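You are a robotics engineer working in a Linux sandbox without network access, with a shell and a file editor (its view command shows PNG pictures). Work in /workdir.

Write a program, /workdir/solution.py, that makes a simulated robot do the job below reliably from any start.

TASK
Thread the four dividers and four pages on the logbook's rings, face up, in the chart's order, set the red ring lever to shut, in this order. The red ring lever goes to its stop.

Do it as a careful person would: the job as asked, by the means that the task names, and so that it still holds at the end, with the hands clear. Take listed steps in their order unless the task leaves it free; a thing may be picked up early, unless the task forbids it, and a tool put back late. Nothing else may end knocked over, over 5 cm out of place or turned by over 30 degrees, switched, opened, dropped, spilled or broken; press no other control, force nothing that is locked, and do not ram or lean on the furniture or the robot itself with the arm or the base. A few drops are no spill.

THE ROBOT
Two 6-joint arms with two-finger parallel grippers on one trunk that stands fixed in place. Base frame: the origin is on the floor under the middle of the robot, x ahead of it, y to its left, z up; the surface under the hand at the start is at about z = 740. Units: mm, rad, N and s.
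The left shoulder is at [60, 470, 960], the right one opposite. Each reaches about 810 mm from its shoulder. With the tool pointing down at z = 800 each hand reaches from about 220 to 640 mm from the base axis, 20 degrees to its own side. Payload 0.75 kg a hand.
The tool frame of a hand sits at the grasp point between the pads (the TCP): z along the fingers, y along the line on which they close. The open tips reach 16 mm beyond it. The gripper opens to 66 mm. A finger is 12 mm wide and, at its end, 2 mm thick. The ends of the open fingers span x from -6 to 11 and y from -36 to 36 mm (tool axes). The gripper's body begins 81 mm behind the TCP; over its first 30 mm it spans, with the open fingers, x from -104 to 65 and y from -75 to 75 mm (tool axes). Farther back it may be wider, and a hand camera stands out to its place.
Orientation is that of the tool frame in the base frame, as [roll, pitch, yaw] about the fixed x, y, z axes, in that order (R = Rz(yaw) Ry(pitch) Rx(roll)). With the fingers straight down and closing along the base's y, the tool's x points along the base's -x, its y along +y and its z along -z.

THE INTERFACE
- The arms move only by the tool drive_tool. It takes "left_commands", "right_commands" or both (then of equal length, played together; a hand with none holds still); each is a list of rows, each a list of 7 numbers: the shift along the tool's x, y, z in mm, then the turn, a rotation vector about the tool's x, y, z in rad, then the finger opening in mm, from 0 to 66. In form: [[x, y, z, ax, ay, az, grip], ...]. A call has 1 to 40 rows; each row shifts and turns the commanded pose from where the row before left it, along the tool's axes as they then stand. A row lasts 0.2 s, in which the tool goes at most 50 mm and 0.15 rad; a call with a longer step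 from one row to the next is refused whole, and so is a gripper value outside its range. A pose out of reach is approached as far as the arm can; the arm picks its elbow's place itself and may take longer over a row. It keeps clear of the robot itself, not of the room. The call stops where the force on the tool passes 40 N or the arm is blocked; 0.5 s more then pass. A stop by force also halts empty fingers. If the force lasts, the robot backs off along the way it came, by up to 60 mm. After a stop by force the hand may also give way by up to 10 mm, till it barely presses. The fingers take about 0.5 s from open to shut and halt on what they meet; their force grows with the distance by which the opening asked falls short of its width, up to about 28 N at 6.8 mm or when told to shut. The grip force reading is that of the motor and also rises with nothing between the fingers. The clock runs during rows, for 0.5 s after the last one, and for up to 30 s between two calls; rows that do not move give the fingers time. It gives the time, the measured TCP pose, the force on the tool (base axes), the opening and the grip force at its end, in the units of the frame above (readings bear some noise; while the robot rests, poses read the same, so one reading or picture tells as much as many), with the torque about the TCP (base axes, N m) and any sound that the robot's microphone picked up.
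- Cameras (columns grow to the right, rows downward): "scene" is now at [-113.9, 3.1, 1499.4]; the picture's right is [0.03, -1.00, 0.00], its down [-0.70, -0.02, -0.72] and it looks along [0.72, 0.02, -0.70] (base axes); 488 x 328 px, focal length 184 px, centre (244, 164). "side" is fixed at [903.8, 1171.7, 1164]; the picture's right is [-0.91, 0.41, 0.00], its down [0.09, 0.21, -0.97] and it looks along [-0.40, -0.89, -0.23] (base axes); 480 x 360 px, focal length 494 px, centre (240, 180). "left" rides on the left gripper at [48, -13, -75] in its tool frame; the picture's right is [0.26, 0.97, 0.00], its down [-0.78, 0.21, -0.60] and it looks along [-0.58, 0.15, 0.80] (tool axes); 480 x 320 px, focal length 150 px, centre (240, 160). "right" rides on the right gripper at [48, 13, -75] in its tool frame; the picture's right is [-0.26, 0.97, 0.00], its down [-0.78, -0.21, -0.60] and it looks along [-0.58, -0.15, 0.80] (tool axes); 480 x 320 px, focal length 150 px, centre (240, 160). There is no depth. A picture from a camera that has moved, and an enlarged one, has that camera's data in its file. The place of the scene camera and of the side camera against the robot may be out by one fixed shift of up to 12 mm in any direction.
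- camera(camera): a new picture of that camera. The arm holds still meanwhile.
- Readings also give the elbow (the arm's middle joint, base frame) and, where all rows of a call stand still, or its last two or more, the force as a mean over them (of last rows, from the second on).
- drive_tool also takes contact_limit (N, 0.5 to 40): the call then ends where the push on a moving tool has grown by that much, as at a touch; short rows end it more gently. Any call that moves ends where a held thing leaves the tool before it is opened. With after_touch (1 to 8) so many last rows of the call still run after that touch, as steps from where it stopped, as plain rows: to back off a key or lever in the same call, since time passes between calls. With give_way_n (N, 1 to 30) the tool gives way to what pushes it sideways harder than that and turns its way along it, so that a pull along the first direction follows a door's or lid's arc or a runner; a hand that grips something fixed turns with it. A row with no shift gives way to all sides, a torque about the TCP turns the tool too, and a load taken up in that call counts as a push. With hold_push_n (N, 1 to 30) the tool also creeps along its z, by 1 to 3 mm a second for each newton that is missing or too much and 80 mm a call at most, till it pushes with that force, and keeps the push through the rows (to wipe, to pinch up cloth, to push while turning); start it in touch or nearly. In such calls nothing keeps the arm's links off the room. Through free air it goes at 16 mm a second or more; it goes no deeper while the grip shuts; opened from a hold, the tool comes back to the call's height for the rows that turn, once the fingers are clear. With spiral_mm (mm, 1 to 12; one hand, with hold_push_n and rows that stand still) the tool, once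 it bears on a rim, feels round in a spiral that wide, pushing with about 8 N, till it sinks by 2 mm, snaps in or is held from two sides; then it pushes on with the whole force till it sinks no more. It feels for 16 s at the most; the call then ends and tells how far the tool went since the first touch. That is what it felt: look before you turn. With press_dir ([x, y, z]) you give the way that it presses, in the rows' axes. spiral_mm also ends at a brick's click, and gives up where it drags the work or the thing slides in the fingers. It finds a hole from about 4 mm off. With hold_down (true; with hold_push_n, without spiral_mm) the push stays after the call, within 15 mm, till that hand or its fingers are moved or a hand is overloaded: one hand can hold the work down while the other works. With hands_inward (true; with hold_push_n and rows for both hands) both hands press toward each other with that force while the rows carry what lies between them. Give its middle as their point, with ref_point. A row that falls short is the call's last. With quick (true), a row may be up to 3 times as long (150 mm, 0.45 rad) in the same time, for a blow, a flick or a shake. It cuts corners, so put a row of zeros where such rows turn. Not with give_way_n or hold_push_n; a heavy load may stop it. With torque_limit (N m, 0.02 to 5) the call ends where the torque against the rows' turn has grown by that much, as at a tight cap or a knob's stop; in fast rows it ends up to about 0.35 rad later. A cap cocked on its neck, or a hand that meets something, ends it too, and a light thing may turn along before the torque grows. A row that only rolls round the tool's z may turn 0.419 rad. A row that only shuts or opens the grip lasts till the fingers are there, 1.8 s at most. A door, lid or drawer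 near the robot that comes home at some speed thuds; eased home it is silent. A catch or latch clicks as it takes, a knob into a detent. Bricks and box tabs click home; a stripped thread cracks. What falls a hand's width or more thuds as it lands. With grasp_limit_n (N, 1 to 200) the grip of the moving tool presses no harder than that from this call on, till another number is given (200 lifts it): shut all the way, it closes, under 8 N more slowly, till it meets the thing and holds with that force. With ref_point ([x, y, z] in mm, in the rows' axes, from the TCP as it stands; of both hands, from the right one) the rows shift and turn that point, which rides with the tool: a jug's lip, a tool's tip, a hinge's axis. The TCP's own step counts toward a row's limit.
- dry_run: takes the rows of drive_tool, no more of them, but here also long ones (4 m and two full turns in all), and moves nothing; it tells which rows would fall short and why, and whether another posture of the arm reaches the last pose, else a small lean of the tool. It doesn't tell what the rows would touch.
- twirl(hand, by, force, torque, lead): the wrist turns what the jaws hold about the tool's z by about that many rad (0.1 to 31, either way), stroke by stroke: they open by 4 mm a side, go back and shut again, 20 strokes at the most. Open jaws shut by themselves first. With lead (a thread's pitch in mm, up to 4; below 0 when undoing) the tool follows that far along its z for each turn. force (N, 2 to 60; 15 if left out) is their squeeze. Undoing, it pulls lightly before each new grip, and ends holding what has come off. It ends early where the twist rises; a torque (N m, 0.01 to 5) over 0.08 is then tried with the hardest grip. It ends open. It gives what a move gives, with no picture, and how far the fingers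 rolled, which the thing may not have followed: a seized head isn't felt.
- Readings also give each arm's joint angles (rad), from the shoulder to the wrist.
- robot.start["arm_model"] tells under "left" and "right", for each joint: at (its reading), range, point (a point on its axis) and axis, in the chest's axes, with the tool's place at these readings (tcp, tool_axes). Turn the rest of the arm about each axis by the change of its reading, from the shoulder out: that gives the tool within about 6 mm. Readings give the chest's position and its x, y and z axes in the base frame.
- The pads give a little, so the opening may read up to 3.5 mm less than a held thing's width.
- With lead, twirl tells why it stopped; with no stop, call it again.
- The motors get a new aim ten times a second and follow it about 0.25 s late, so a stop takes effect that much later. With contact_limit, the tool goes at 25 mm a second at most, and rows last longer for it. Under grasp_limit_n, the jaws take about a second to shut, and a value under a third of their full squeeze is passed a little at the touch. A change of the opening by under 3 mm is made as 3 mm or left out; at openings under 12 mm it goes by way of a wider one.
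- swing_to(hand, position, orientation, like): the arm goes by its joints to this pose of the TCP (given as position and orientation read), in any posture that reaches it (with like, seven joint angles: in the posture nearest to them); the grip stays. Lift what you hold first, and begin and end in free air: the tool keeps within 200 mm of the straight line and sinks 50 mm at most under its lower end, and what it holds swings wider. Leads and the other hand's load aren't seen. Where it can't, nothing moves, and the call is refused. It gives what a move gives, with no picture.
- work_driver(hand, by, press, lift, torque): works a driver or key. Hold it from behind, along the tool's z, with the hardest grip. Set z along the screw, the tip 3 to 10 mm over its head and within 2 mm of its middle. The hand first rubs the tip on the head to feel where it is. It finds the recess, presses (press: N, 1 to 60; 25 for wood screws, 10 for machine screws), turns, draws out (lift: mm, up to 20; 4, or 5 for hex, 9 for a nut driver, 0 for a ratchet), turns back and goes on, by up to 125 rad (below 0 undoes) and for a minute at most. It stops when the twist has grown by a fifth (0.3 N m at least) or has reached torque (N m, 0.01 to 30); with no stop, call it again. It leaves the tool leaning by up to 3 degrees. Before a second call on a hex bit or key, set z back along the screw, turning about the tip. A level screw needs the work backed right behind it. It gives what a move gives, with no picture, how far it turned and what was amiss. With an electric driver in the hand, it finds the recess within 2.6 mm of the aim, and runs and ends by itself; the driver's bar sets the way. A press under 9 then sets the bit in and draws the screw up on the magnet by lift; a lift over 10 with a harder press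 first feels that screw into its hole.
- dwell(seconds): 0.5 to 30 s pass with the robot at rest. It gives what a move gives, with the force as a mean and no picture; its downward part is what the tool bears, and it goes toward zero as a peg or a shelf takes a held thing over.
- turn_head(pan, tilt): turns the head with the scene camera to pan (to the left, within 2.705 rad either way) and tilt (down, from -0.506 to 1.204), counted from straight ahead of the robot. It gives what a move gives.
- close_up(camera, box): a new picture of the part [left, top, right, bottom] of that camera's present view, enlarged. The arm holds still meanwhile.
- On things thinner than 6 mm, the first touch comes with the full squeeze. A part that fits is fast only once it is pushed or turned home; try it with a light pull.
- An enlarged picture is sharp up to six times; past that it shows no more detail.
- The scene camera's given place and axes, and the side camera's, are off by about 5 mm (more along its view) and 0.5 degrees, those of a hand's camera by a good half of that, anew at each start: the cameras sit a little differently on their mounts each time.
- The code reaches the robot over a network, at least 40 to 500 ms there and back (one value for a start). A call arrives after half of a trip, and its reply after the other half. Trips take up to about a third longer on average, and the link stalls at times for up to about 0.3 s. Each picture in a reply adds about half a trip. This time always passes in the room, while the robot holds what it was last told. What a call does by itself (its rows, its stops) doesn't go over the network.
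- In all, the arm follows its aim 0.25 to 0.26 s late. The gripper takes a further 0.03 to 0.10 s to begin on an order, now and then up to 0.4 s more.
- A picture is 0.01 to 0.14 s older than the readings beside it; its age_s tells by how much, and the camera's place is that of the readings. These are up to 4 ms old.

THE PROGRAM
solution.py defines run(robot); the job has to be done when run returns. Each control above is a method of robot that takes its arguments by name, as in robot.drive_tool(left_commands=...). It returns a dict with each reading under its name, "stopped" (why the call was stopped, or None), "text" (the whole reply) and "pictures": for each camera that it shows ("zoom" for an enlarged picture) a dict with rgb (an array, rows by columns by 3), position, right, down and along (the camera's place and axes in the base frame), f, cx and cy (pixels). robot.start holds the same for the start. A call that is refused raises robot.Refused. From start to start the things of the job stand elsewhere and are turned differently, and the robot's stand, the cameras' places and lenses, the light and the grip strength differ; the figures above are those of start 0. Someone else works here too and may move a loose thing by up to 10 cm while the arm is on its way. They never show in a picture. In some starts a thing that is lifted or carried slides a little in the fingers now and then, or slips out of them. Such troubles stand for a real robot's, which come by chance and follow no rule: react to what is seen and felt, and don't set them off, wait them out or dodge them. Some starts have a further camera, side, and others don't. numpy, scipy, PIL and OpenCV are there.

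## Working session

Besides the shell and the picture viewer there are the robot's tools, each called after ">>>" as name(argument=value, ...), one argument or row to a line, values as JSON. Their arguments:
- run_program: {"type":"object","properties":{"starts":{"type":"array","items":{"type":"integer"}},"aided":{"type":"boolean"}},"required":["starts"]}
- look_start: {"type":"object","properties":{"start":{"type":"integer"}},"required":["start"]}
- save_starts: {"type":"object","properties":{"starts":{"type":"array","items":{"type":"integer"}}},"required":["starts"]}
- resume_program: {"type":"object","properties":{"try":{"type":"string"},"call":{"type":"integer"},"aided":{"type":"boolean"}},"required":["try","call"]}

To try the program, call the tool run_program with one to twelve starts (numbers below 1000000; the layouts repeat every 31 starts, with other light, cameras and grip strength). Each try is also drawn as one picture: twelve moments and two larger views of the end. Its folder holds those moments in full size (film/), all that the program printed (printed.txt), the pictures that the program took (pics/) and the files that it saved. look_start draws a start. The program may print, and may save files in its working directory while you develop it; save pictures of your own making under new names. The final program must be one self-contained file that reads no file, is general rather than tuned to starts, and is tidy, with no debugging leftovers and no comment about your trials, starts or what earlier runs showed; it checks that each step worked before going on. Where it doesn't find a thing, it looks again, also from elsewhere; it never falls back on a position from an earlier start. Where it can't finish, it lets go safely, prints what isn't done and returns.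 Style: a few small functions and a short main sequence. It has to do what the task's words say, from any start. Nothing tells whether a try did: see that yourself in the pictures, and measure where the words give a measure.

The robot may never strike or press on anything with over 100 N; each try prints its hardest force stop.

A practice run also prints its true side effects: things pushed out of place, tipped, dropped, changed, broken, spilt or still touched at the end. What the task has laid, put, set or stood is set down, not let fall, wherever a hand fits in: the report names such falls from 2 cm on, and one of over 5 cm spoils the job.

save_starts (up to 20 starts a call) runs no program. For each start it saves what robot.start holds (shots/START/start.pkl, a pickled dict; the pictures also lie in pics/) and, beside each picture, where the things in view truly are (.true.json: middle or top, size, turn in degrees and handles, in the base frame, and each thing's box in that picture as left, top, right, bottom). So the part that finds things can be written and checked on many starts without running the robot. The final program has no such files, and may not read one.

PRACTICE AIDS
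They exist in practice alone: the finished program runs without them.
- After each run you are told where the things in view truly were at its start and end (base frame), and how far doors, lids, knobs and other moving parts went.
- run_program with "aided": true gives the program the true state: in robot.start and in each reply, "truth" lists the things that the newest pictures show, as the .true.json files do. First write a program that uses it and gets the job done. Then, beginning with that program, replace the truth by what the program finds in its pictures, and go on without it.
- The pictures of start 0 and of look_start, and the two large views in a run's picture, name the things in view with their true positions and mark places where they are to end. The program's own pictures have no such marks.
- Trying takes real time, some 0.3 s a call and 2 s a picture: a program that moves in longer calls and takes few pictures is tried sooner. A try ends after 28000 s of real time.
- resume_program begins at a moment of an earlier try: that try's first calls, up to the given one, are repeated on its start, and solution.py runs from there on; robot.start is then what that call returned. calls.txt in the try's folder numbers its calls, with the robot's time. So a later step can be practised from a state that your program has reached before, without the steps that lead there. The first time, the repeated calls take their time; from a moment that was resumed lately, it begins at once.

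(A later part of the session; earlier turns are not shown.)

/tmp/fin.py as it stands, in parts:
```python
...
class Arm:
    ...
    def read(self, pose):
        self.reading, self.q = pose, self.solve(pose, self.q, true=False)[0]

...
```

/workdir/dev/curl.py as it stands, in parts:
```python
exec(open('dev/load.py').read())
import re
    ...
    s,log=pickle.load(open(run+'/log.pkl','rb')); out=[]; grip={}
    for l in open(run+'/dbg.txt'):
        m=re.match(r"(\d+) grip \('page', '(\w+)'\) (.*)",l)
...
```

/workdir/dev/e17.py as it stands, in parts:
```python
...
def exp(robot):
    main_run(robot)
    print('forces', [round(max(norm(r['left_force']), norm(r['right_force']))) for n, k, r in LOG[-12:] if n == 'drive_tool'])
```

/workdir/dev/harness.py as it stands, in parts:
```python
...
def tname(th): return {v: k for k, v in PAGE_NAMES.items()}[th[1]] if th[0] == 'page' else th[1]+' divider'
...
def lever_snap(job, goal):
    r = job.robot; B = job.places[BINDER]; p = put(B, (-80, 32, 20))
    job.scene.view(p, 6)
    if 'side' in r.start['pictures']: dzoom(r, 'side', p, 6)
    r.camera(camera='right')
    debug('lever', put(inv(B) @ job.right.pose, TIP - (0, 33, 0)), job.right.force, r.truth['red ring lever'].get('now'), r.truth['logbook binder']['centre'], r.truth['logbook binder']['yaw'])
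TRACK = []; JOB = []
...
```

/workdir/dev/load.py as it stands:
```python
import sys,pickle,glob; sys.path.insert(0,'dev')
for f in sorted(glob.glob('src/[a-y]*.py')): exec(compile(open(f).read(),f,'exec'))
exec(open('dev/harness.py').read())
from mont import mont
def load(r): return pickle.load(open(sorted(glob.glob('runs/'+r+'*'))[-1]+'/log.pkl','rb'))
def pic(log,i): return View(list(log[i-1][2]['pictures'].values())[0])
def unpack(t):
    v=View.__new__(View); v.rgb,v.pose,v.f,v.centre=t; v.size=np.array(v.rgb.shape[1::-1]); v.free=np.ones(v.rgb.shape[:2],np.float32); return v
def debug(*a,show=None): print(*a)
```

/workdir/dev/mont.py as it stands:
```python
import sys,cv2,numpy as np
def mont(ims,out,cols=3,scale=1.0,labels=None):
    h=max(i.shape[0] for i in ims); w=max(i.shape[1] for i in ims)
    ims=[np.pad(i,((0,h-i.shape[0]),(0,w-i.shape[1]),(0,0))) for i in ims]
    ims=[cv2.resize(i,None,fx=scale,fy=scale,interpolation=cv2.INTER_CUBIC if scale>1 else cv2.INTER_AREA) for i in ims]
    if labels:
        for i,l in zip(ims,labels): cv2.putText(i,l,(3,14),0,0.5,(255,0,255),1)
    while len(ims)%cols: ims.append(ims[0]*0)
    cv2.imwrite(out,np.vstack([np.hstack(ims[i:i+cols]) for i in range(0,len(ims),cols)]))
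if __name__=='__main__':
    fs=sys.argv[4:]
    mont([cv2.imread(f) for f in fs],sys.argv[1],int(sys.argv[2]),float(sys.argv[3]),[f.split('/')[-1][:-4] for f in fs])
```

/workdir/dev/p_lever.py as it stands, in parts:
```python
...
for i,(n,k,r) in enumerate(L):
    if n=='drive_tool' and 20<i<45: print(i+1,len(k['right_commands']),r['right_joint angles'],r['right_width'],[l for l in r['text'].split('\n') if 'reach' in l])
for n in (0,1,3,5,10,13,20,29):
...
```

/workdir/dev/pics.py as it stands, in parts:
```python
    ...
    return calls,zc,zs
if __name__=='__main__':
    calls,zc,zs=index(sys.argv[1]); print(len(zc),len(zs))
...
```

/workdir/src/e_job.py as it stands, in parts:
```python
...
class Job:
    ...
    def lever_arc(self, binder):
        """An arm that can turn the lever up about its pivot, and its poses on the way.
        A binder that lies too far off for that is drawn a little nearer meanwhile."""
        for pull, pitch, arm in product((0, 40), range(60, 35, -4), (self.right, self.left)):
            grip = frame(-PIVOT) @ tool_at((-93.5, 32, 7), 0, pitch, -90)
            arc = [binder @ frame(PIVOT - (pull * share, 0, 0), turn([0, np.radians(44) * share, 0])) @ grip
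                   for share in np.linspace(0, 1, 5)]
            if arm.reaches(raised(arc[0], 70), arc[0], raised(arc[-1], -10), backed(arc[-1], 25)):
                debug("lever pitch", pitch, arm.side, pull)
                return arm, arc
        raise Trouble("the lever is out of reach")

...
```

View /tmp/a.png

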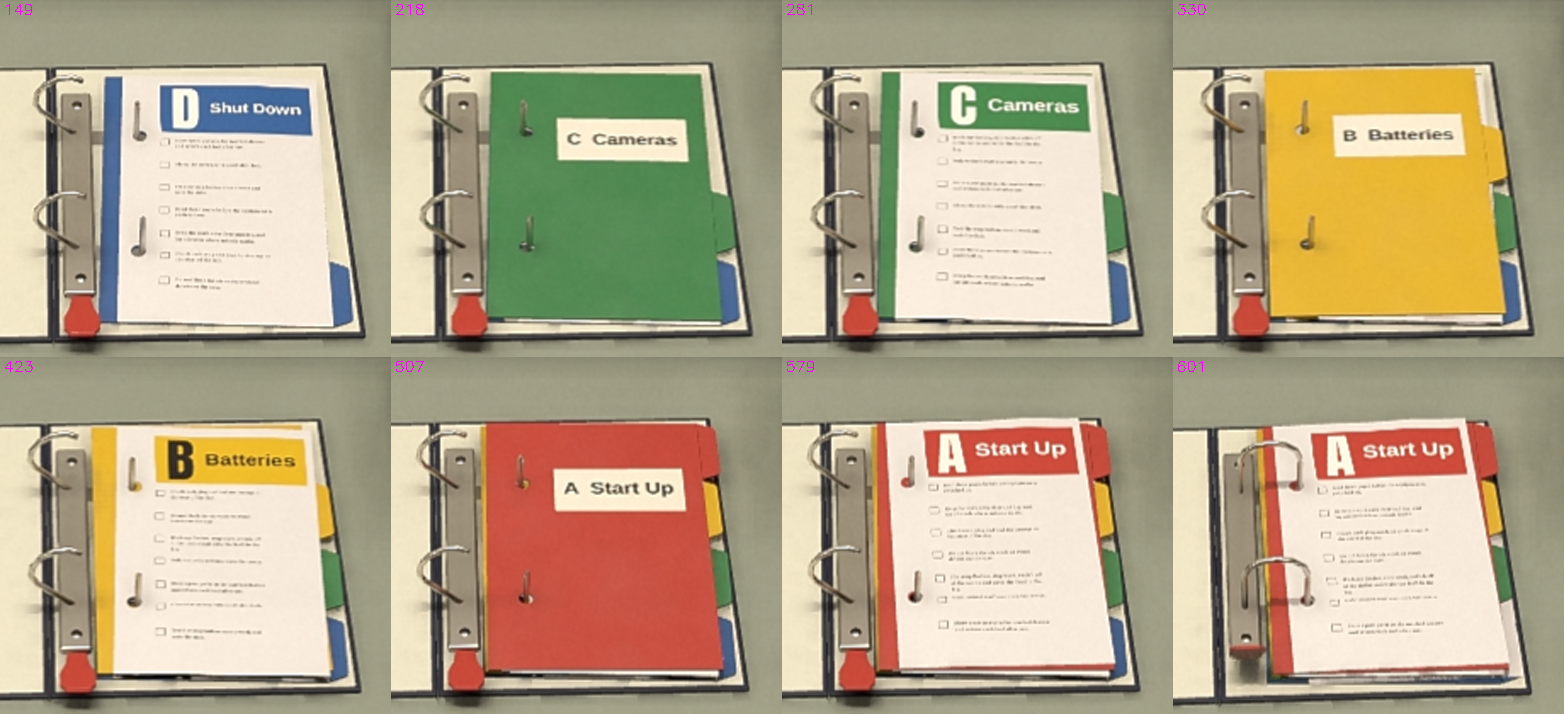

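```bash
cd /workdir && cat > dev/levmove.py <<'E'
exec(open('dev/load.py').read())
def line(T):
    b=T['logbook binder']; out=f"{T['red ring lever']['now']:5.1f} B{np.array(b['centre']).astype(int)} y{b['yaw']:.0f} t{b.get('tilt')} |"
    for c in ('blue','green','yellow','red'):
        for k in ('divider','page'):
            t=T.get(tname((k,c)))
            out+=' -' if t is None else ' '+','.join(f'{v:.0f}' for v in np.subtract(t['centre'],b['centre'])[:2])
    return out
if __name__=='__main__':
  for run in sorted(glob.glob('runs/'+sys.argv[1]+'*')):
    L=[int(l.split()[0]) for l in open(run+'/dbg.txt') if ' lever pitch' in l]
    s,log=pickle.load(open(run+'/log.pkl','rb')); print(run); last=None
    for i in range(L[0],len(log)):
        T={t['name']:t for t in log[i][2].get('truth',[])}
        if 'red ring lever' in T and 'logbook binder' in T:
            l=line(T)
            if l!=last: print(i+1,l,log[i][2].get('right_force'),log[i][2].get('right_width'))
            last=l
E
python3 dev/levmove.py 038 | head -64; cat dev/state.py dev/e15.py
```

```text
runs/038_start10342
597  45.0 B[494 -66 756] y-98 t0 | -6,-11 -4,-8 -2,-12 -4,-8 -1,-10 -3,-8 -5,-11 -2,-9 [3.9, 0.4, 0.7] 66.0
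601  45.0 B[494 -66 756] y-98 t0 | -6,-11 -4,-8 -2,-13 -4,-8 -1,-10 -3,-8 -4,-11 -1,-9 [3.6, 0.4, 0.6] 66.0
602  45.0 B[494 -66 756] y-99 t0 | -6,-10 -4,-7 -2,-12 -4,-8 -1,-10 -3,-7 -4,-11 -1,-9 [2.7, 0.7, -0.3] 66.0
604  44.9 B[493 -64 756] y-99 t0 | -5,-11 -3,-8 -2,-13 -3,-9 0,-11 -2,-8 -3,-10 -1,-8 [2.4, -0.3, 0.3] 66.0
606  36.6 B[492 -66 757] y-99 t1 | -5,-10 -3,-7 -2,-12 -3,-8 0,-10 -2,-7 -3,-10 0,-7 [2.5, -0.2, -0.2] 66.0
607  36.5 B[492 -65 757] y-99 t0 | -6,-11 -3,-8 -2,-13 -3,-9 -1,-11 -3,-8 -4,-10 -1,-8 [1.7, -0.4, 0.3] 66.0
608  36.4 B[492 -65 757] y-99 t1 | -5,-11 -3,-8 -2,-13 -3,-9 -1,-11 -3,-8 -4,-10 -1,-8 None None
609  26.7 B[491 -64 757] y-99 t0 | -5,-11 -3,-7 -1,-12 -3,-8 0,-10 -2,-8 -3,-10 0,-7 [1.5, 0.7, 0.1] 66.0
610  26.5 B[493 -67 758] y-99 t1 | -5,-11 -3,-7 -2,-13 -3,-8 0,-11 -2,-8 -3,-10 -1,-8 [2.3, 0.2, -0.8] 66.0
611  25.9 B[492 -66 757] y-99 t1 | -5,-11 -3,-7 -1,-12 -3,-8 0,-10 -2,-8 -3,-10 0,-7 None None
612   8.7 B[491 -65 756] y-99 t0 | -6,-11 -3,-8 -2,-13 -3,-9 -1,-11 -3,-8 -4,-10 -1,-8 [2.5, 0.5, 0.1] 66.0
613   4.6 B[493 -65 756] y-99 t0 | -5,-11 -3,-8 -2,-13 -3,-9 0,-11 -2,-9 -4,-11 -1,-8 [2.1, -0.8, 0.3] 66.0
614   4.5 B[493 -65 756] y-99 t0 | -5,-11 -3,-8 -2,-13 -3,-9 0,-11 -3,-9 -4,-11 -1,-8 None None
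615  -0.0 B[491 -66 757] y-99 t1 | -5,-11 -3,-7 -1,-13 -2,-8 0,-11 -2,-8 -3,-10 0,-8 [1.2, 0.0, 1.1] 66.0
616  -0.0 B[492 -66 757] y-99 t1 | -6,-11 -4,-7 -2,-13 -3,-8 -1,-10 -3,-8 -4,-10 -1,-8 None None
617  -0.0 B[492 -66 756] y-99 t0 | -5,-11 -3,-7 -1,-13 -3,-8 0,-10 -2,-8 -3,-10 0,-8 [1.4, 0.6, -0.3] 66.0
runs/038_start1266
570  45.0 B[510 -68 756] y-107 t0 | -4,-12 -3,-5 -4,-12 -3,-6 -3,-10 -4,-6 -7,-10 -4,-7 [3.3, 0.0, 1.0] 65.9
577  45.0 B[509 -68 756] y-108 t0 | -5,-12 -3,-6 -4,-12 -3,-6 -3,-10 -5,-7 -7,-11 -4,-8 [1.4, 0.2, -0.3] 65.9
579  44.9 B[511 -68 756] y-107 t0 | -4,-12 -2,-5 -3,-12 -3,-6 -3,-10 -4,-6 -6,-10 -3,-7 [1.3, 0.2, -0.3] 65.9
580  45.0 B[511 -68 756] y-108 t0 | -4,-12 -2,-5 -3,-12 -3,-6 -3,-10 -4,-6 -6,-10 -4,-7 [2.6, -0.1, -0.3] 65.9
581  45.0 B[511 -68 756] y-108 t0 | -5,-12 -3,-5 -4,-12 -3,-6 -3,-10 -4,-6 -6,-10 -4,-7 None None
582  36.5 B[515 -68 758] y-107 t1 | -5,-12 -3,-6 -4,-12 -3,-6 -3,-10 -4,-7 -6,-10 -4,-7 [1.5, -0.5, 0.3] 65.9
583  35.9 B[513 -68 757] y-108 t1 | -5,-12 -3,-6 -3,-13 -3,-7 -3,-11 -4,-7 -6,-11 -4,-8 [1.7, 0.1, -0.1] 65.9
585  10.2 B[514 -69 756] y-107 t0 | -5,-12 -3,-6 -4,-13 -3,-6 -3,-10 -4,-7 -6,-11 -4,-7 [1.1, 0.8, -0.4] 65.9
586  10.2 B[513 -69 756] y-107 t0 | -4,-12 -2,-6 -3,-13 -2,-6 -2,-10 -3,-7 -5,-11 -3,-7 [1.8, -0.3, 0.1] 65.9
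587  10.1 B[513 -69 756] y-107 t0 | -4,-12 -2,-6 -3,-13 -2,-6 -2,-10 -3,-7 -5,-11 -3,-7 None None
588  -0.0 B[512 -69 756] y-107 t0 | -4,-12 -2,-6 -2,-12 -2,-6 -2,-10 -3,-7 -5,-11 -2,-8 [1.4, 1.0, 0.5] 65.9
589  -0.0 B[512 -69 756] y-107 t0 | -4,-12 -2,-6 -3,-12 -2,-6 -2,-10 -3,-7 -5,-11 -3,-8 None None
590  -0.0 B[512 -69 756] y-107 t0 | -4,-12 -2,-6 -3,-12 -2,-6 -2,-10 -3,-7 -6,-10 -3,-7 [0.9, -0.7, -0.6] 65.9
592  -0.0 B[515 -68 756] y-107 t0 | -4,-12 -2,-6 -3,-12 -2,-6 -2,-10 -3,-7 -6,-10 -3,-7 [1.6, -0.3, -0.4] 65.9
runs/038_start155109
553  45.0 B[516 -61 756] y-90 t0 | 1,-12 0,-8 -2,-12 -2,-7 -3,-12 -2,-7 -2,-12 0,-6 [-2.8, -6.3, 2.3] 29.9
557  45.0 B[516 -61 756] y-90 t0 | 1,-12 0,-8 -2,-12 -2,-8 -3,-12 -2,-7 -2,-12 0,-6 [0.8, 0.0, -0.5] 29.9
558  45.0 B[516 -61 756] y-90 t0 | 1,-12 0,-8 -2,-12 -2,-8 -3,-11 -2,-7 -2,-11 0,-6 [-1.2, -1.8, 0.3] 29.9
561  39.1 B[517 -61 756] y-90 t0 | 0,-12 0,-8 -2,-12 -2,-8 -3,-11 -2,-7 -2,-11 0,-6 [2.7, 5.5, -2.0] 17.0
562  41.6 B[516 -63 756] y-90 t0 | 1,-12 0,-8 -2,-12 -2,-8 -3,-11 -2,-8 -2,-12 0,-6 [0.6, 3.0, -1.4] 17.0
564  33.4 B[517 -63 757] y-90 t1 | 0,-11 0,-8 -3,-12 -3,-8 -3,-11 -2,-7 -2,-11 0,-6 [-1.8, -2.9, -1.3] 17.0
565  33.6 B[518 -62 757] y-90 t1 | 0,-11 0,-8 -3,-12 -3,-8 -3,-11 -2,-7 -2,-11 0,-6 [3.6, 5.1, -3.0] 17.0
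567  15.8 B[516 -61 756] y-90 t0 | 0,-12 -1,-8 -3,-12 -3,-8 -3,-12 -3,-8 -3,-12 0,-9 [1.8, 2.7, 1.0] 17.0
568  15.6 B[516 -61 756] y-90 t0 | 0,-12 -1,-8 -3,-12 -3,-8 -3,-12 -3,-8 -3,-12 0,-9 None None
569  -0.0 B[512 -59 758] y-90 t1 | 1,-12 0,-8 -2,-13 -2,-8 -3,-12 -2,-8 -2,-12 1,-9 [-6.5, -7.9, -1.7] 17.0
570  -0.0 B[513 -61 756] y-90 t0 | 0,-11 0,-8 -2,-12 -2,-8 -3,-11 -2,-7 -3,-11 0,-8 [-1.4, -1.1, -2.1] 17.0
571  -0.0 B[513 -61 756] y-90 t0 | 0,-12 0,-8 -2,-12 -2,-8 -3,-11 -2,-7 -3,-11 0,-8 None None
574  -0.0 B[513 -63 756] y-89 t0 | 1,-12 1,-8 -1,-12 -2,-8 -2,-11 -1,-8 -2,-12 1,-8 [3.2, 7.7, -2.8] 30.3
runs/038_start2387
569  45.0 B[ 459 -107  756] y-89 t0 | -3,-12 -2,-8 -2,-12 -2,-8 -2,-12 -2,-8 0,-12 1,-7 [-2.8, -5.4, 0.2] 30.0
576  45.0 B[ 459 -108  756] y-89 t0 | -3,-12 -1,-8 -1,-12 -2,-8 -2,-12 -1,-8 1,-12 2,-7 [0.5, 1.4, 0.7] 17.2
578  36.6 B[ 458 -109  756] y-88 t0 | -2,-12 -1,-8 -1,-12 -1,-9 -1,-12 -1,-9 2,-13 2,-7 [-1.1, -2.6, -2.1] 17.2
579  38.4 B[ 458 -109  756] y-89 t0 | -3,-12 -1,-8 -1,-12 -2,-8 -2,-12 -1,-8 1,-12 1,-7 [-0.5, -1.1, -2.1] 17.2
581  27.5 B[ 458 -109  756] y-89 t0 | -3,-12 -1,-8 -1,-12 -2,-8 -2,-12 -1,-8 1,-12 1,-7 [-2.8, -4.3, -2.3] 17.2
582  27.4 B[ 458 -108  756] y-89 t0 | -3,-12 -1,-9 -1,-13 -2,-9 -2,-13 -1,-9 1,-13 1,-8 [0.0, -0.9, -1.6] 17.2
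584   1.9 B[ 454 -107  756] y-89 t0 | -3,-12 -1,-8 -1,-12 -1,-8 -2,-12 -1,-8 1,-13 1,-7 [-2.6, -3.2, -0.1] 17.2
585   1.6 B[ 454 -107  756] y-89 t0 | -3,-12 -1,-8 -1,-12 -1,-8 -2,-12 -1,-8 1,-13 1,-7 None None
586  -0.0 B[ 456 -106  757] y-89 t1 | -3,-12 -1,-8 -1,-12 -1,-8 -2,-12 -1,-8 1,-12 1,-7 [-4.7, -5.1, -1.5] 17.2
587  -0.0 B[ 456 -106  756] y-89 t0 | -3,-12 -1,-8 -1,-12 -1,-9 -1,-12 -1,-9 1,-13 2,-7 [1.6, 2.2, -2.5] 17.2
runs/038_start31036
575  45.0 B[453 -61 756] y-97 t0 | 0,-13 -2,-7 1,-13 -2,-8 -1,-13 -2,-9 -1,-14 0,-9 [-2.9, -7.4, 1.4] 30.0
582  45.0 B[453 -62 756] y-97 t0 | 0,-13 -2,-6 1,-12 -2,-7 -1,-12 -2,-8 -1,-13 0,-8 [0.0, -2.9, 0.7] 17.1
584  36.5 B[453 -62 756] y-96 t0 | 0,-13 -2,-7 1,-13 -2,-7 -1,-12 -3,-9 -1,-14 0,-9 [-0.1, 0.6, -1.4] 17.1
585  37.5 B[454 -63 757] y-96 t0 | 0,-13 -2,-6 1,-12 -2,-7 0,-12 -2,-8 -1,-13 0,-9 [-1.1, -2.9, -1.7] 17.1
587  25.5 B[452 -61 756] y-97 t0 | 0,-13 -2,-7 1,-13 -2,-8 0,-13 -2,-9 -1,-14 0,-9 [0.1, -0.5, -0.6] 17.1
588  25.8 B[453 -61 756] y-97 t0 | 0,-13 -2,-7 0,-13 -2,-8 -1,-13 -3,-9 -2,-14 0,-10 [-0.6, -3.0, -2.0] 17.1
# state.py RUN CALL : the job's state after that call, as a snippet for a resumed experiment
__import__('sys').argv[0]='x'
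exec(open('/workdir/dev/replay.py').read())
import base64,zlib
def debug(*a,**k): pass
def lever_snap(job,g): job.left.robot.camera(camera='right')
start,log=load(sys.argv[1]); N=int(sys.argv[2]); R=Fake(start,log[:N])
LAST=[]
_h=HeldSheet.__init__
def hi(s,*a): _h(s,*a); LAST.append(s)
HeldSheet.__init__=hi
try: main_run(R)
except EOFError: pass
assert R.i==N
job=JOB[0]
for a in (job.left,job.right):
    last=[k[a.side+'_commands'] for n,k,r in log[:N] if n=='drive_tool' and a.side+'_commands' in k][-1]; a.opening=last[-1][6]
if not job.sheet and LAST and LAST[-1].arm.opening==0: job.sheet=LAST[-1]
def plain(o): return {k:v for k,v in vars(o).items() if k not in ('robot','whole','arm','left','right','scene','sheet')}
def small(v): return {k:x for k,x in vars(v).items() if k not in ('rgb','free')}
d=[plain(job),job.sheet and (plain(job.sheet),job.sheet.arm.side)]+[(plain(o),small(o.whole)) for o in (job.left,job.right,job.scene)]
open(f'dev/st_{sys.argv[1]}_{N}.py','w').write(f'''
def restore(robot):
    import base64, zlib
    d = pickle.loads(zlib.decompress(base64.b64decode({base64.b64encode(zlib.compress(pickle.dumps(d)))!r})))
    def make(cls, v, **k):
        o = cls.__new__(cls); vars(o).update(v, **k); return o
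    L, R, S = [make(c, v, robot=robot, whole=make(View, w)) for c, (v, w) in zip((Arm, Arm, Scene), d[2:])]
    job = make(Job, d[0], left=L, right=R, scene=S, sheet=d[1] and make(HeldSheet, d[1][0], arm=L if d[1][1] == 'left' else R))
    JOB.append(job); return job
''')
def exp(robot):
    job=restore(robot)
    ok=job.stays_on(); print(ok, robot.truth['start up page']['own_corners'])
    if not ok: job.thread()
    job.lay_down(); job.scene.view(put(job.places[BINDER],(10,-30,30)),6)
    print(*[d for d in DBG if 'binder' not in d],sep='\n')Exception ignored on flushing sys.stdout:
BrokenPipeError: [Errno 32] Broken pipe
```

```bash
cd /workdir && ls && wc -l solution.py src/* && cmp solution.py old/final_a.py && ls runs 2>/dev/null | tail -5; ls dev
```

```text
__pycache__
cases
dev
old
pics
runs
shots
solution.py
src
start0
  1125 solution.py
   238 src/a_base.py
   186 src/b_arm.py
   293 src/c_see.py
    42 src/d_room.py
   393 src/e_job.py
  2277 total
042_start596812
042_start793710
042_start868737
042_start870553
042_start879570
aims.py
curl.py
dims.py
e1.py
e10.py
e11.py
e12.py
e13.py
e14.py
e15.py
e16.py
e17.py
e2.py
e3.py
e4.py
e5.py
e6.py
e7.py
e8.py
e9.py
final.py
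fing.py
fixes.py
gaps.py
geo.py
grasp.py
handfit.py
harness.py
layp.py
lev.py
levmove.py
lib0.py
lib1.py
load.py
mem.py
mk.sh
mont.py
moved.py
ov.py
p_grip.py
p_grip2.py
p_grip3.py
p_lay.py
p_lay2.py
p_lay3.py
p_lever.py
pics.py
pile.py
plan.py
plot.py
replay.py
shapes.py
st_034_start47_581.py
state.py
strokes.py
sub.py
t_cases.py
t_check.py
t_first.py
t_loc.py
t_loc2.py
t_shape.py
t_spot.py
tl.sh
top.py
tr.py
ts.sh
v.py
vis0.py
widths.py
z.py
```

```bash
cd /workdir && cat src/a_base.py src/b_arm.py
```

```text
"""File four dividers and four pages on the logbook's rings, then shut the rings.

Units are mm and rad, poses are 4 x 4 matrices. A sheet's frame has its origin between
its two holes, x toward its heading and z out of its face; the binder's frame lies
likewise between its two posts. The world frame is the base frame as the scene camera
sees it; each arm is calibrated against that by its own camera.
"""
from contextlib import suppress
from copy import deepcopy
from itertools import chain, product
from operator import itemgetter

import cv2
import numpy as np
from numpy.linalg import inv, norm
from scipy.spatial.transform import Rotation

TABLE = 740.0
LEVEL = {"binder": TABLE + 2.6, "page": TABLE + 21.7, "divider": TABLE + 47.0}
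COLOURS = ("red", "yellow", "green", "blue")
TINT = {"white": (0, .3, .7), "dark": (-.3, -.4, -.3),
        "red": (1, -1, 0), "yellow": (0, 1, -1), "green": (-1, 1, 0), "blue": (-1, 0, 1)}
TIP = np.array([3.0, 0.0, 16.0])  # where the fingertips meet, in the tool frame


class Trouble(Exception):
    """A step did not work."""


# ---------------------------------------------------------------- geometry

def turn(vector):
    return cv2.Rodrigues(np.array(vector, float))[0]


def turn_vector(matrix):
    return Rotation.from_matrix(matrix[:3, :3]).as_rotvec()


def swivel(start, end):
    """The least turn that takes one direction to the other."""
    axis = np.cross(start, end)
    return turn(axis / (norm(axis) + 1e-12) * np.arctan2(norm(axis), np.dot(start, end)))


def frame(place=(0, 0, 0), axes=np.eye(3)):
    pose = np.eye(4)
    pose[:3, :3], pose[:3, 3] = axes, place
    return pose


def step(twist):
    return frame(twist[:3], turn(twist[3:6]))


def twist_of(pose):
    return np.r_[pose[:3, 3], turn_vector(pose)]


def span(first, second):
    """By how many mm two poses differ, for things the size of a sheet."""
    twist = twist_of(inv(first) @ second)
    return max(norm(twist[:3]), 80 * norm(twist[3:]))


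def flat(x, y, yaw, z=0.0):
    return frame((x, y, z), turn([0, 0, yaw]))


def put(pose, points):
    return np.asarray(points, float) @ pose[:3, :3].T + pose[:3, 3]


def grid(*spans):
    return np.stack(np.meshgrid(*[np.linspace(*span) for span in spans]), -1).reshape(-1, len(spans))


def tool_at(tip, heading, pitch, roll):
    """The tool pose with the fingertips at tip. Angles are in degrees; at a roll of 0
    the tool's y points up, at 180 down, and at 90 its x points up."""
    heading, pitch, roll = np.radians([heading, pitch, roll])
    level = np.array([[0, 0, 1], [1, 0, 0], [0, 1, 0]], float)
    axes = turn([0, 0, heading]) @ turn([0, pitch, 0]) @ level @ turn([0, 0, roll])
    return frame(tip, axes) @ frame(-TIP)


# ---------------------------------------------------------------- fitting outlines to pictures

class View:
    """A picture and its camera. Pixels that are not free are left out of every fit."""

    def __init__(self, picture):
        axes = np.column_stack([picture[key] for key in ("right", "down", "along")])
        self.pose = frame(picture["position"], Rotation.from_matrix(axes).as_matrix())
        self.f, self.centre = picture["f"], np.array([picture["cx"], picture["cy"]])
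        self.rgb = cv2.GaussianBlur(picture["rgb"].astype(np.float32), (0, 0), .7)
        self.size = np.array(self.rgb.shape[1::-1])
        self.free = np.ones(self.rgb.shape[:2], np.float32)

    def pixel(self, points, pose=None):
        pose = self.pose if pose is None else pose
        local = (np.asarray(points, float) - pose[:3, 3]) @ pose[:3, :3]
        return self.centre + self.f * local[..., :2] / np.maximum(local[..., 2:], .01)

    def hide(self, points, margin=4):
        """Leave out the part of the picture that a thing with these points covers."""
        points = points[put(inv(self.pose), points)[:, 2] > 5]
        if len(points) > 2:
            hull = cv2.convexHull(self.pixel(points).astype(np.int32))
            cv2.polylines(cv2.fillConvexPoly(self.free, hull, 0), [hull], True, 0, 2 * margin)


def sample(image, pixels):
    """The image's values at a 2-d grid of pixel places; zero outside it."""
    at = (np.clip(pixels, -99, 9999) - .5).astype(np.float32)
    return cv2.remap(image, at[..., 0], at[..., 1], cv2.INTER_LINEAR)


def edge_line(corners, tint, gap=6.0):
    """Rows of (point, tangent, tint) along a line that has this tint on its left."""
    corners = np.array([(*corner, 0)[:3] for corner in corners], float)
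    rows = []
    for a, b in zip(corners, corners[1:]):
        count = max(1, int(norm(b - a) / gap))
        rows += [np.r_[a + (b - a) * (k + .5) / count, (b - a) / norm(b - a), TINT[tint]]
                 for k in range(count)]
    return np.array(rows)


def edge_box(x0, x1, y0, y1, tint, gap=6.0):
    return edge_line([(x0, y0), (x1, y0), (x1, y1), (x0, y1), (x0, y0)], tint, gap)


def hole_rim(tint):
    angles = np.linspace(0, -2 * np.pi, 17)
    return edge_line(4 * np.c_[np.cos(angles), np.sin(angles)], tint)


def punched(edges, rim):
    return np.concatenate([edges] + [placed(frame(hole), rim) for hole in HOLES])


def placed(pose, edges):
    return np.c_[put(pose, edges[:, :3]), edges[:, 3:6] @ pose[:3, :3].T, edges[:, 6:]]


def showing(view, poses, edges):
    """How well the edges show at each of these camera poses."""
    at, ahead = (view.pixel((points - poses[:, None, :3, 3]) @ poses[:, :3, :3], np.eye(4))
                 for points in (edges[..., :3], edges[..., :3] + edges[..., 3:6]))
    length = norm(ahead - at, axis=2, keepdims=True) + 1e-9
    across = 3 * (ahead - at)[..., ::-1] * [-1, 1] / length
    drop = ((sample(view.rgb, at - across) - sample(view.rgb, at + across)) * edges[..., 6:]).sum(2)
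    free = sample(view.free, at - across) * sample(view.free, at + across)
    return (np.clip(drop, -40, 40) * free * np.minimum(length[..., 0], .2)).sum(1)


def match_edges(view, pose, edges, reach):
    """Seek each edge point's step within reach pixels: (found, pixel, normal, in view)."""
    at = view.pixel(edges[:, :3], pose)
    along = view.pixel(edges[:, :3] + .2 * edges[:, 3:6], pose) - at
    along /= norm(along, axis=1, keepdims=True) + 1e-9
    normal = along[:, ::-1] * [-1, 1]
    offsets = np.arange(-reach - 1, reach + 1.1, .5)
    places = at[:, None] + offsets[:, None] * normal[:, None]
    colour = sum(sample(view.rgb, places + k * along[:, None]) for k in (-1, 0, 1)) / 3
    free = sample(view.free, places) > .99
    drop = ((colour[:, :-2] - colour[:, 2:]) * edges[:, None, 6:]).sum(2)
    before, here, after = drop[:, :-2], drop[:, 1:-1], drop[:, 2:]
    peak = (here >= before) & (here > after) & (here > 4) & free[:, :-4] & free[:, 4:]
    offsets = offsets[2:-2]
    best = np.arange(len(at)), (here * peak * np.exp(-.5 * (offsets / (reach + 1)) ** 2)).argmax(1)
    bend = np.minimum(before[best] - 2 * here[best] + after[best], -1e-6)
    offset = offsets[best[1]] + .25 * (before[best] - after[best]) / bend
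    return peak[best], at + offset[:, None] * normal, normal, free[:, free.shape[1] // 2]


class Fit:
    """Fit numbers x, expected within their spread about zero, so that model(x), a list of
    (view, camera pose, edges), lies on the pictures."""

    def __init__(self, model, spread, reaches=(10, 7, 4, 2, 2), start=0):
        spread = np.array(spread, float)
        self.x = np.zeros(len(spread)) + start
        for reach in reaches:
            matches = [match_edges(*part, reach) for part in model(self.x)]

            def misfit(x):
                return np.concatenate([
                    ((view.pixel(edges[ok, :3], pose) - pixel[ok]) * normal[ok]).sum(1)
                    for (view, pose, edges), (ok, pixel, normal, _) in zip(model(x), matches)])

            now = misfit(self.x)
            slopes = np.column_stack([(misfit(self.x + d / 1e3) - now) * 1e3 for d in np.diag(spread)])
            change = np.zeros(len(spread))
            for scale in np.geomspace(1.5 * reach, max(.8, reach / 3), 6):
                weight = (1 + ((now + slopes @ change) / scale) ** 2) ** -2 / (.3 + reach / 4) ** 2
                firmness = slopes.T @ (slopes * weight[:, None]) + np.eye(len(spread))
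                change = -np.linalg.solve(firmness, slopes.T @ (weight * now) + self.x / spread)
            self.x = self.x + change * spread
        self.seen = np.concatenate([match[3] for match in matches])
        self.hit = np.concatenate([match[0] for match in matches])
        self.hit[self.hit] = abs(misfit(self.x)) < 1.2
        self.share = (self.hit & self.seen).sum() / max(self.seen.sum(), 1)
        self.covariance = inv(firmness) * np.outer(spread, spread)


def seek(model, spread, count=1500, reaches=(10, 8, 5, 3, 2, 2)):
    """The best of several fits, started from the most promising of many guesses."""
    def scores(guesses):
        shown = 0
        for parts in zip(*map(model, guesses)):
            views, poses, edges = zip(*parts)
            shown += showing(views[0], np.array(poses), edges[0] if edges[0] is edges[1] else np.array(edges))
        return shown / (1 + norm(np.divide(guesses, spread), axis=1) ** 2 / 100)

    guesses = np.random.default_rng(0).normal(size=(count, len(spread))) * spread
    promise = np.concatenate([scores(some) for some in np.array_split(guesses, count // 250)])
    fits = [Fit(model, spread, reaches, x) for x in (0, *guesses[promise.argsort()[-count // 500:]])]
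    return fits[scores([fit.x for fit in fits]).argmax()]


def outline_of(kind, colour):
    if kind == "page":
        return np.r_[edge_box(-85.5, 85.5, -98, 10, "white"), edge_box(44, 79.5, -94, -11, colour)]
    if kind == "divider":
        return edge_box(-85.5, 85.5, -98, 20, colour)
    return np.concatenate([edge_box(-92, 92, *span, "white")
                           for span in ((-107.2, 42.8), (49, 92.5), (99, 247))])


BINDER = ("binder", "white")
SHEETS = [(kind, colour) for kind in ("divider", "page") for colour in COLOURS]
OUTLINE = {thing: outline_of(*thing) for thing in SHEETS + [BINDER]}
TAB_AT_FOOT = ("divider", "blue")
LEFT_EDGE = {"page": 10, "divider": 20}
HOLES = np.array([(-40.0, 0, 0), (40.0, 0, 0)])
POSTS = HOLES + (0, 0, 30)  # their tips

# ---------------------------------------------------------------- the arms

def finger_outline(opening):
    lines = []
    for s in (1, -1):
        y = opening / 2
        back = [(14.85, s * (y + 17.6), -19), (7.8, s * (y + 2.1), 16)]
        pad = [(7.8, s * y, 16), (-1.95, s * y, 16), (-20.4, s * (y + 5.1), -34)]
        lines += [edge_line(line[::s], "dark", 1.7) for line in (back, pad)]
    return np.concatenate(lines)


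class Arm:
    """One arm. Its readings are off by some degrees, so it is steered through a model of
    those errors that is fitted anew whenever its camera has found where the hand truly is."""

    JOINTS = [0, 1, 3, 4, 5, 6]
    # joint offsets, joint sag per N m, shift and turn of the base, shift and turn of the tool
    SPREAD = np.repeat([.05, .01, 5, .005, 2.5, .005], [6, 6, 3, 3, 3, 3])
    DRIFT = np.repeat([.004, 0, 0, 0, .7, .003], [6, 6, 3, 3, 3, 3])

    def __init__(self, robot, side):
        self.robot, self.side, self.sign = robot, side, 1 if side == "left" else -1
        start, model = robot.start, robot.start["arm_model"][side]
        chest = frame(start["chest position"])
        self.points = put(chest, model["point"])[self.JOINTS]
        self.axes = np.array(model["axis"])[self.JOINTS]
        self.axes /= norm(self.axes, axis=1, keepdims=True)
        self.zero = np.array(model["at"])[self.JOINTS]
        self.limits = np.array(model["range"])[self.JOINTS].T + [[.03], [-.03]]
        axes = Rotation.from_matrix(np.array(model["tool_axes"]).T).as_matrix()
        self.home = chest @ frame(model["tcp"], axes)
        self.errors, self.doubt = np.zeros(len(self.SPREAD)), np.diag(self.SPREAD ** 2)
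        self.slack = np.array([[3, 22, 5, 6, 8, 3], [3, 8, 5, 1, 0, 3]]) / 1e3
        self.opening, self.empty_width = 66, 0
        self.note(start)
        self.aim = self.reading
        view = self.whole = View(start["pictures"][side])
        self.given_mount, fingers = inv(self.reading) @ view.pose, finger_outline(self.width)
        fit = Fit(lambda x: [(view, frame(x) @ self.given_mount, fingers)], [3] * 3, (14, 10, 7, 4, 2, 2))
        self.mount = frame(fit.x) @ self.given_mount

    def note(self, reply):
        value = {key[len(self.side) + 1:]: reply[key] for key in reply if key.startswith(self.side)}
        self.q, self.width = np.array(value["joint angles"])[self.JOINTS], value["width"]
        self.force = np.array(value["force"])  # debug
        self.read(frame(value["position"], Rotation.from_euler("xyz", value["orientation"]).as_matrix()))

    def read(self, pose):
        self.reading, self.q = pose, self.solve(pose, self.q, true=False)[0]

    def chain(self, q):
        """The tool's pose as it would be read, and each joint's point and axis."""
        pose, points, axes = np.eye(4), [], []
        for point, axis, angle in zip(self.points, self.axes, q - self.zero):
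            points.append(pose[:3, :3] @ point + pose[:3, 3])
            axes.append(pose[:3, :3] @ axis)
            bend = turn(axis * angle)
            pose = pose @ frame(point - bend @ point, bend)
        return pose @ self.home, np.array(points), np.array(axes)

    def loads(self, q):
        """Roughly the torque of the arm's weight on each joint, in N m."""
        pose, points, axes = self.chain(q)
        weights = ((points[2], 8, 2), (points[4], 7, 3), (put(pose, (-10, 0, -110)), 10, 6))
        torque = np.zeros(6)
        for centre, weight, count in weights:
            lever = (centre - points) / 1e3
            torque[:count] += (weight * (axes[:, 1] * lever[:, 0] - axes[:, 0] * lever[:, 1]))[:count]
        return torque

    def true_at(self, q, errors=None, loads=None):
        errors = self.errors if errors is None else errors
        loads = self.loads(q) if loads is None else loads
        return step(errors[12:18]) @ self.chain(q + errors[:6] + errors[6:12] * loads)[0] @ step(errors[18:])

    @property
    def pose(self):
        return self.true_at(self.q)

    def solve(self, goal, q, true=True):
        """Joint readings near q that bring the tool to the goal, and by how much they miss it."""
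        for _ in range(40):
            pose, points, axes = self.chain(q)
            pose = self.true_at(q) if true else pose
            miss = np.r_[goal[:3, 3] - pose[:3, 3], 200 * turn_vector(goal[:3, :3] @ pose[:3, :3].T)]
            if norm(miss) < .02:
                break
            slopes = np.r_[np.cross(axes, pose[:3, 3] - points).T, 200 * axes.T]
            change = np.linalg.solve(slopes.T @ slopes + 25 * np.eye(6), slopes.T @ miss)
            q = np.clip(q + change * min(1, .4 / abs(change).max()), *self.limits)
        return q, norm(miss)

    def posture(self, goal):
        """Joint readings for the goal with the wrist bent the way it is at the start, or None."""
        for roll in (0, 1.5, -1.5):
            q, miss = self.solve(goal, np.array([.4, .3, 1.8, roll, 1, -roll]))
            if miss < .5 and q[4] > .15 and q[2] > .45:
                return q
        return None

    def commands(self, postures):
        aims = [self.aim] + [self.chain(q)[0] for q in postures]
        rows = [[*twist_of(inv(a) @ b).tolist(), float(self.opening)] for a, b in zip(aims, aims[1:])]
        return {self.side + "_commands": rows}

    def play(self, postures):
        for first in range(0, len(postures), 40):
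            some = postures[first:first + 40]
            reply = self.robot.drive_tool(**self.commands(some))
            self.note(reply)
            self.aim = self.chain(some[-1])[0]
            if reply["stopped"] or "out of reach" in reply["text"]:
                self.aim = self.reading
                raise Trouble(f"the {self.side} arm was stopped: {reply['stopped'] or 'out of reach'}")

    def anchor(self):
        """Set the aim outright, since moves are relative and one that fell short leaves it unknown."""
        angles = Rotation.from_matrix(self.aim[:3, :3]).as_euler("xyz")
        self.note(self.robot.swing_to(hand=self.side, position=self.aim[:3, 3].tolist(),
                                      orientation=angles.tolist(), like=np.insert(self.q, 2, 0).tolist()))

    def reaches(self, *goals):
        """Whether the arm can take these poses in turn without meeting the robot itself."""
        postures = [self.posture(goal) for goal in goals]
        if any(q is None for q in postures):
            return False
        way = [*np.linspace(self.aimed(), postures[0], 20), *postures[1:]]
        return "short" not in self.robot.dry_run(**self.commands(way))["text"]

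    def next_posture(self, goal, q):
        q, miss = self.solve(goal, q)
        if miss > 1:
            raise Trouble(f"a way is out of the {self.side} arm's reach")
        return q

    def aimed(self):
        return self.solve(self.aim, self.q, true=False)[0]

    def swing(self, goal):
        """Go to the goal by the joints."""
        first, last = self.aimed(), self.posture(goal)
        if last is None:
            raise Trouble(f"a pose is out of the {self.side} arm's reach")
        way = [self.chain(q)[0] for q in np.linspace(first, last, 9)]
        steps = np.array([twist_of(inv(a) @ b) for a, b in zip(way, way[1:])])
        count = 8 * max(norm(steps[:, :3], axis=1).max() / 42, norm(steps[:, 3:], axis=1).max() / .13)
        self.play(np.linspace(first, last, int(count) + 2)[1:])

    def go(self, *goals, pace=30):
        """Go straight through the goals, by pace mm a row."""
        postures = [self.aimed()]
        for goal in goals:
            pose = self.true_at(postures[-1])
            twist = twist_of(inv(pose) @ goal)
            count = int(max(norm(twist[:3]) / pace, norm(twist[3:]) / min(.12, pace / 200))) + 1
            for share in np.linspace(0, 1, count + 1)[1:]:
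                postures.append(self.next_posture(pose @ step(twist * share), postures[-1]))
        self.play(postures[1:])

    def glide(self, *goals, pace=3):
        """Follow a short way closely: aim each joint ahead by the slack that friction leaves it."""
        postures, q = [], self.q
        for goal in goals:
            target = self.next_posture(goal, q)
            way = np.sign(target - q) * (abs(target - q) > .0012)
            index = (way > 0).astype(int), np.arange(6)
            count = int(max(span(self.true_at(q), goal) / pace, abs(target - q).max() / .04)) + 1
            postures += list(np.linspace(q, target, count + 1)[1:] + way * self.slack[index])
            q = target
        self.play(postures + postures[-1:] * 2 + [q + (self.slack[1] - self.slack[0]) / 2])
        self.slack[index] = np.clip(self.slack[index] + .5 * way * (q - self.q), -.01, .035)

    def settle(self, goal, within, tries=3):
        for _ in range(tries):
            if span(self.pose, goal) > within:
                self.glide(goal, pace=10)

    def jaws(self, opening):
        self.opening = opening
        self.play([self.aimed()] * 2)

    @property
    def holds(self):
        return self.opening == 0 and self.width > self.empty_width + .08
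```

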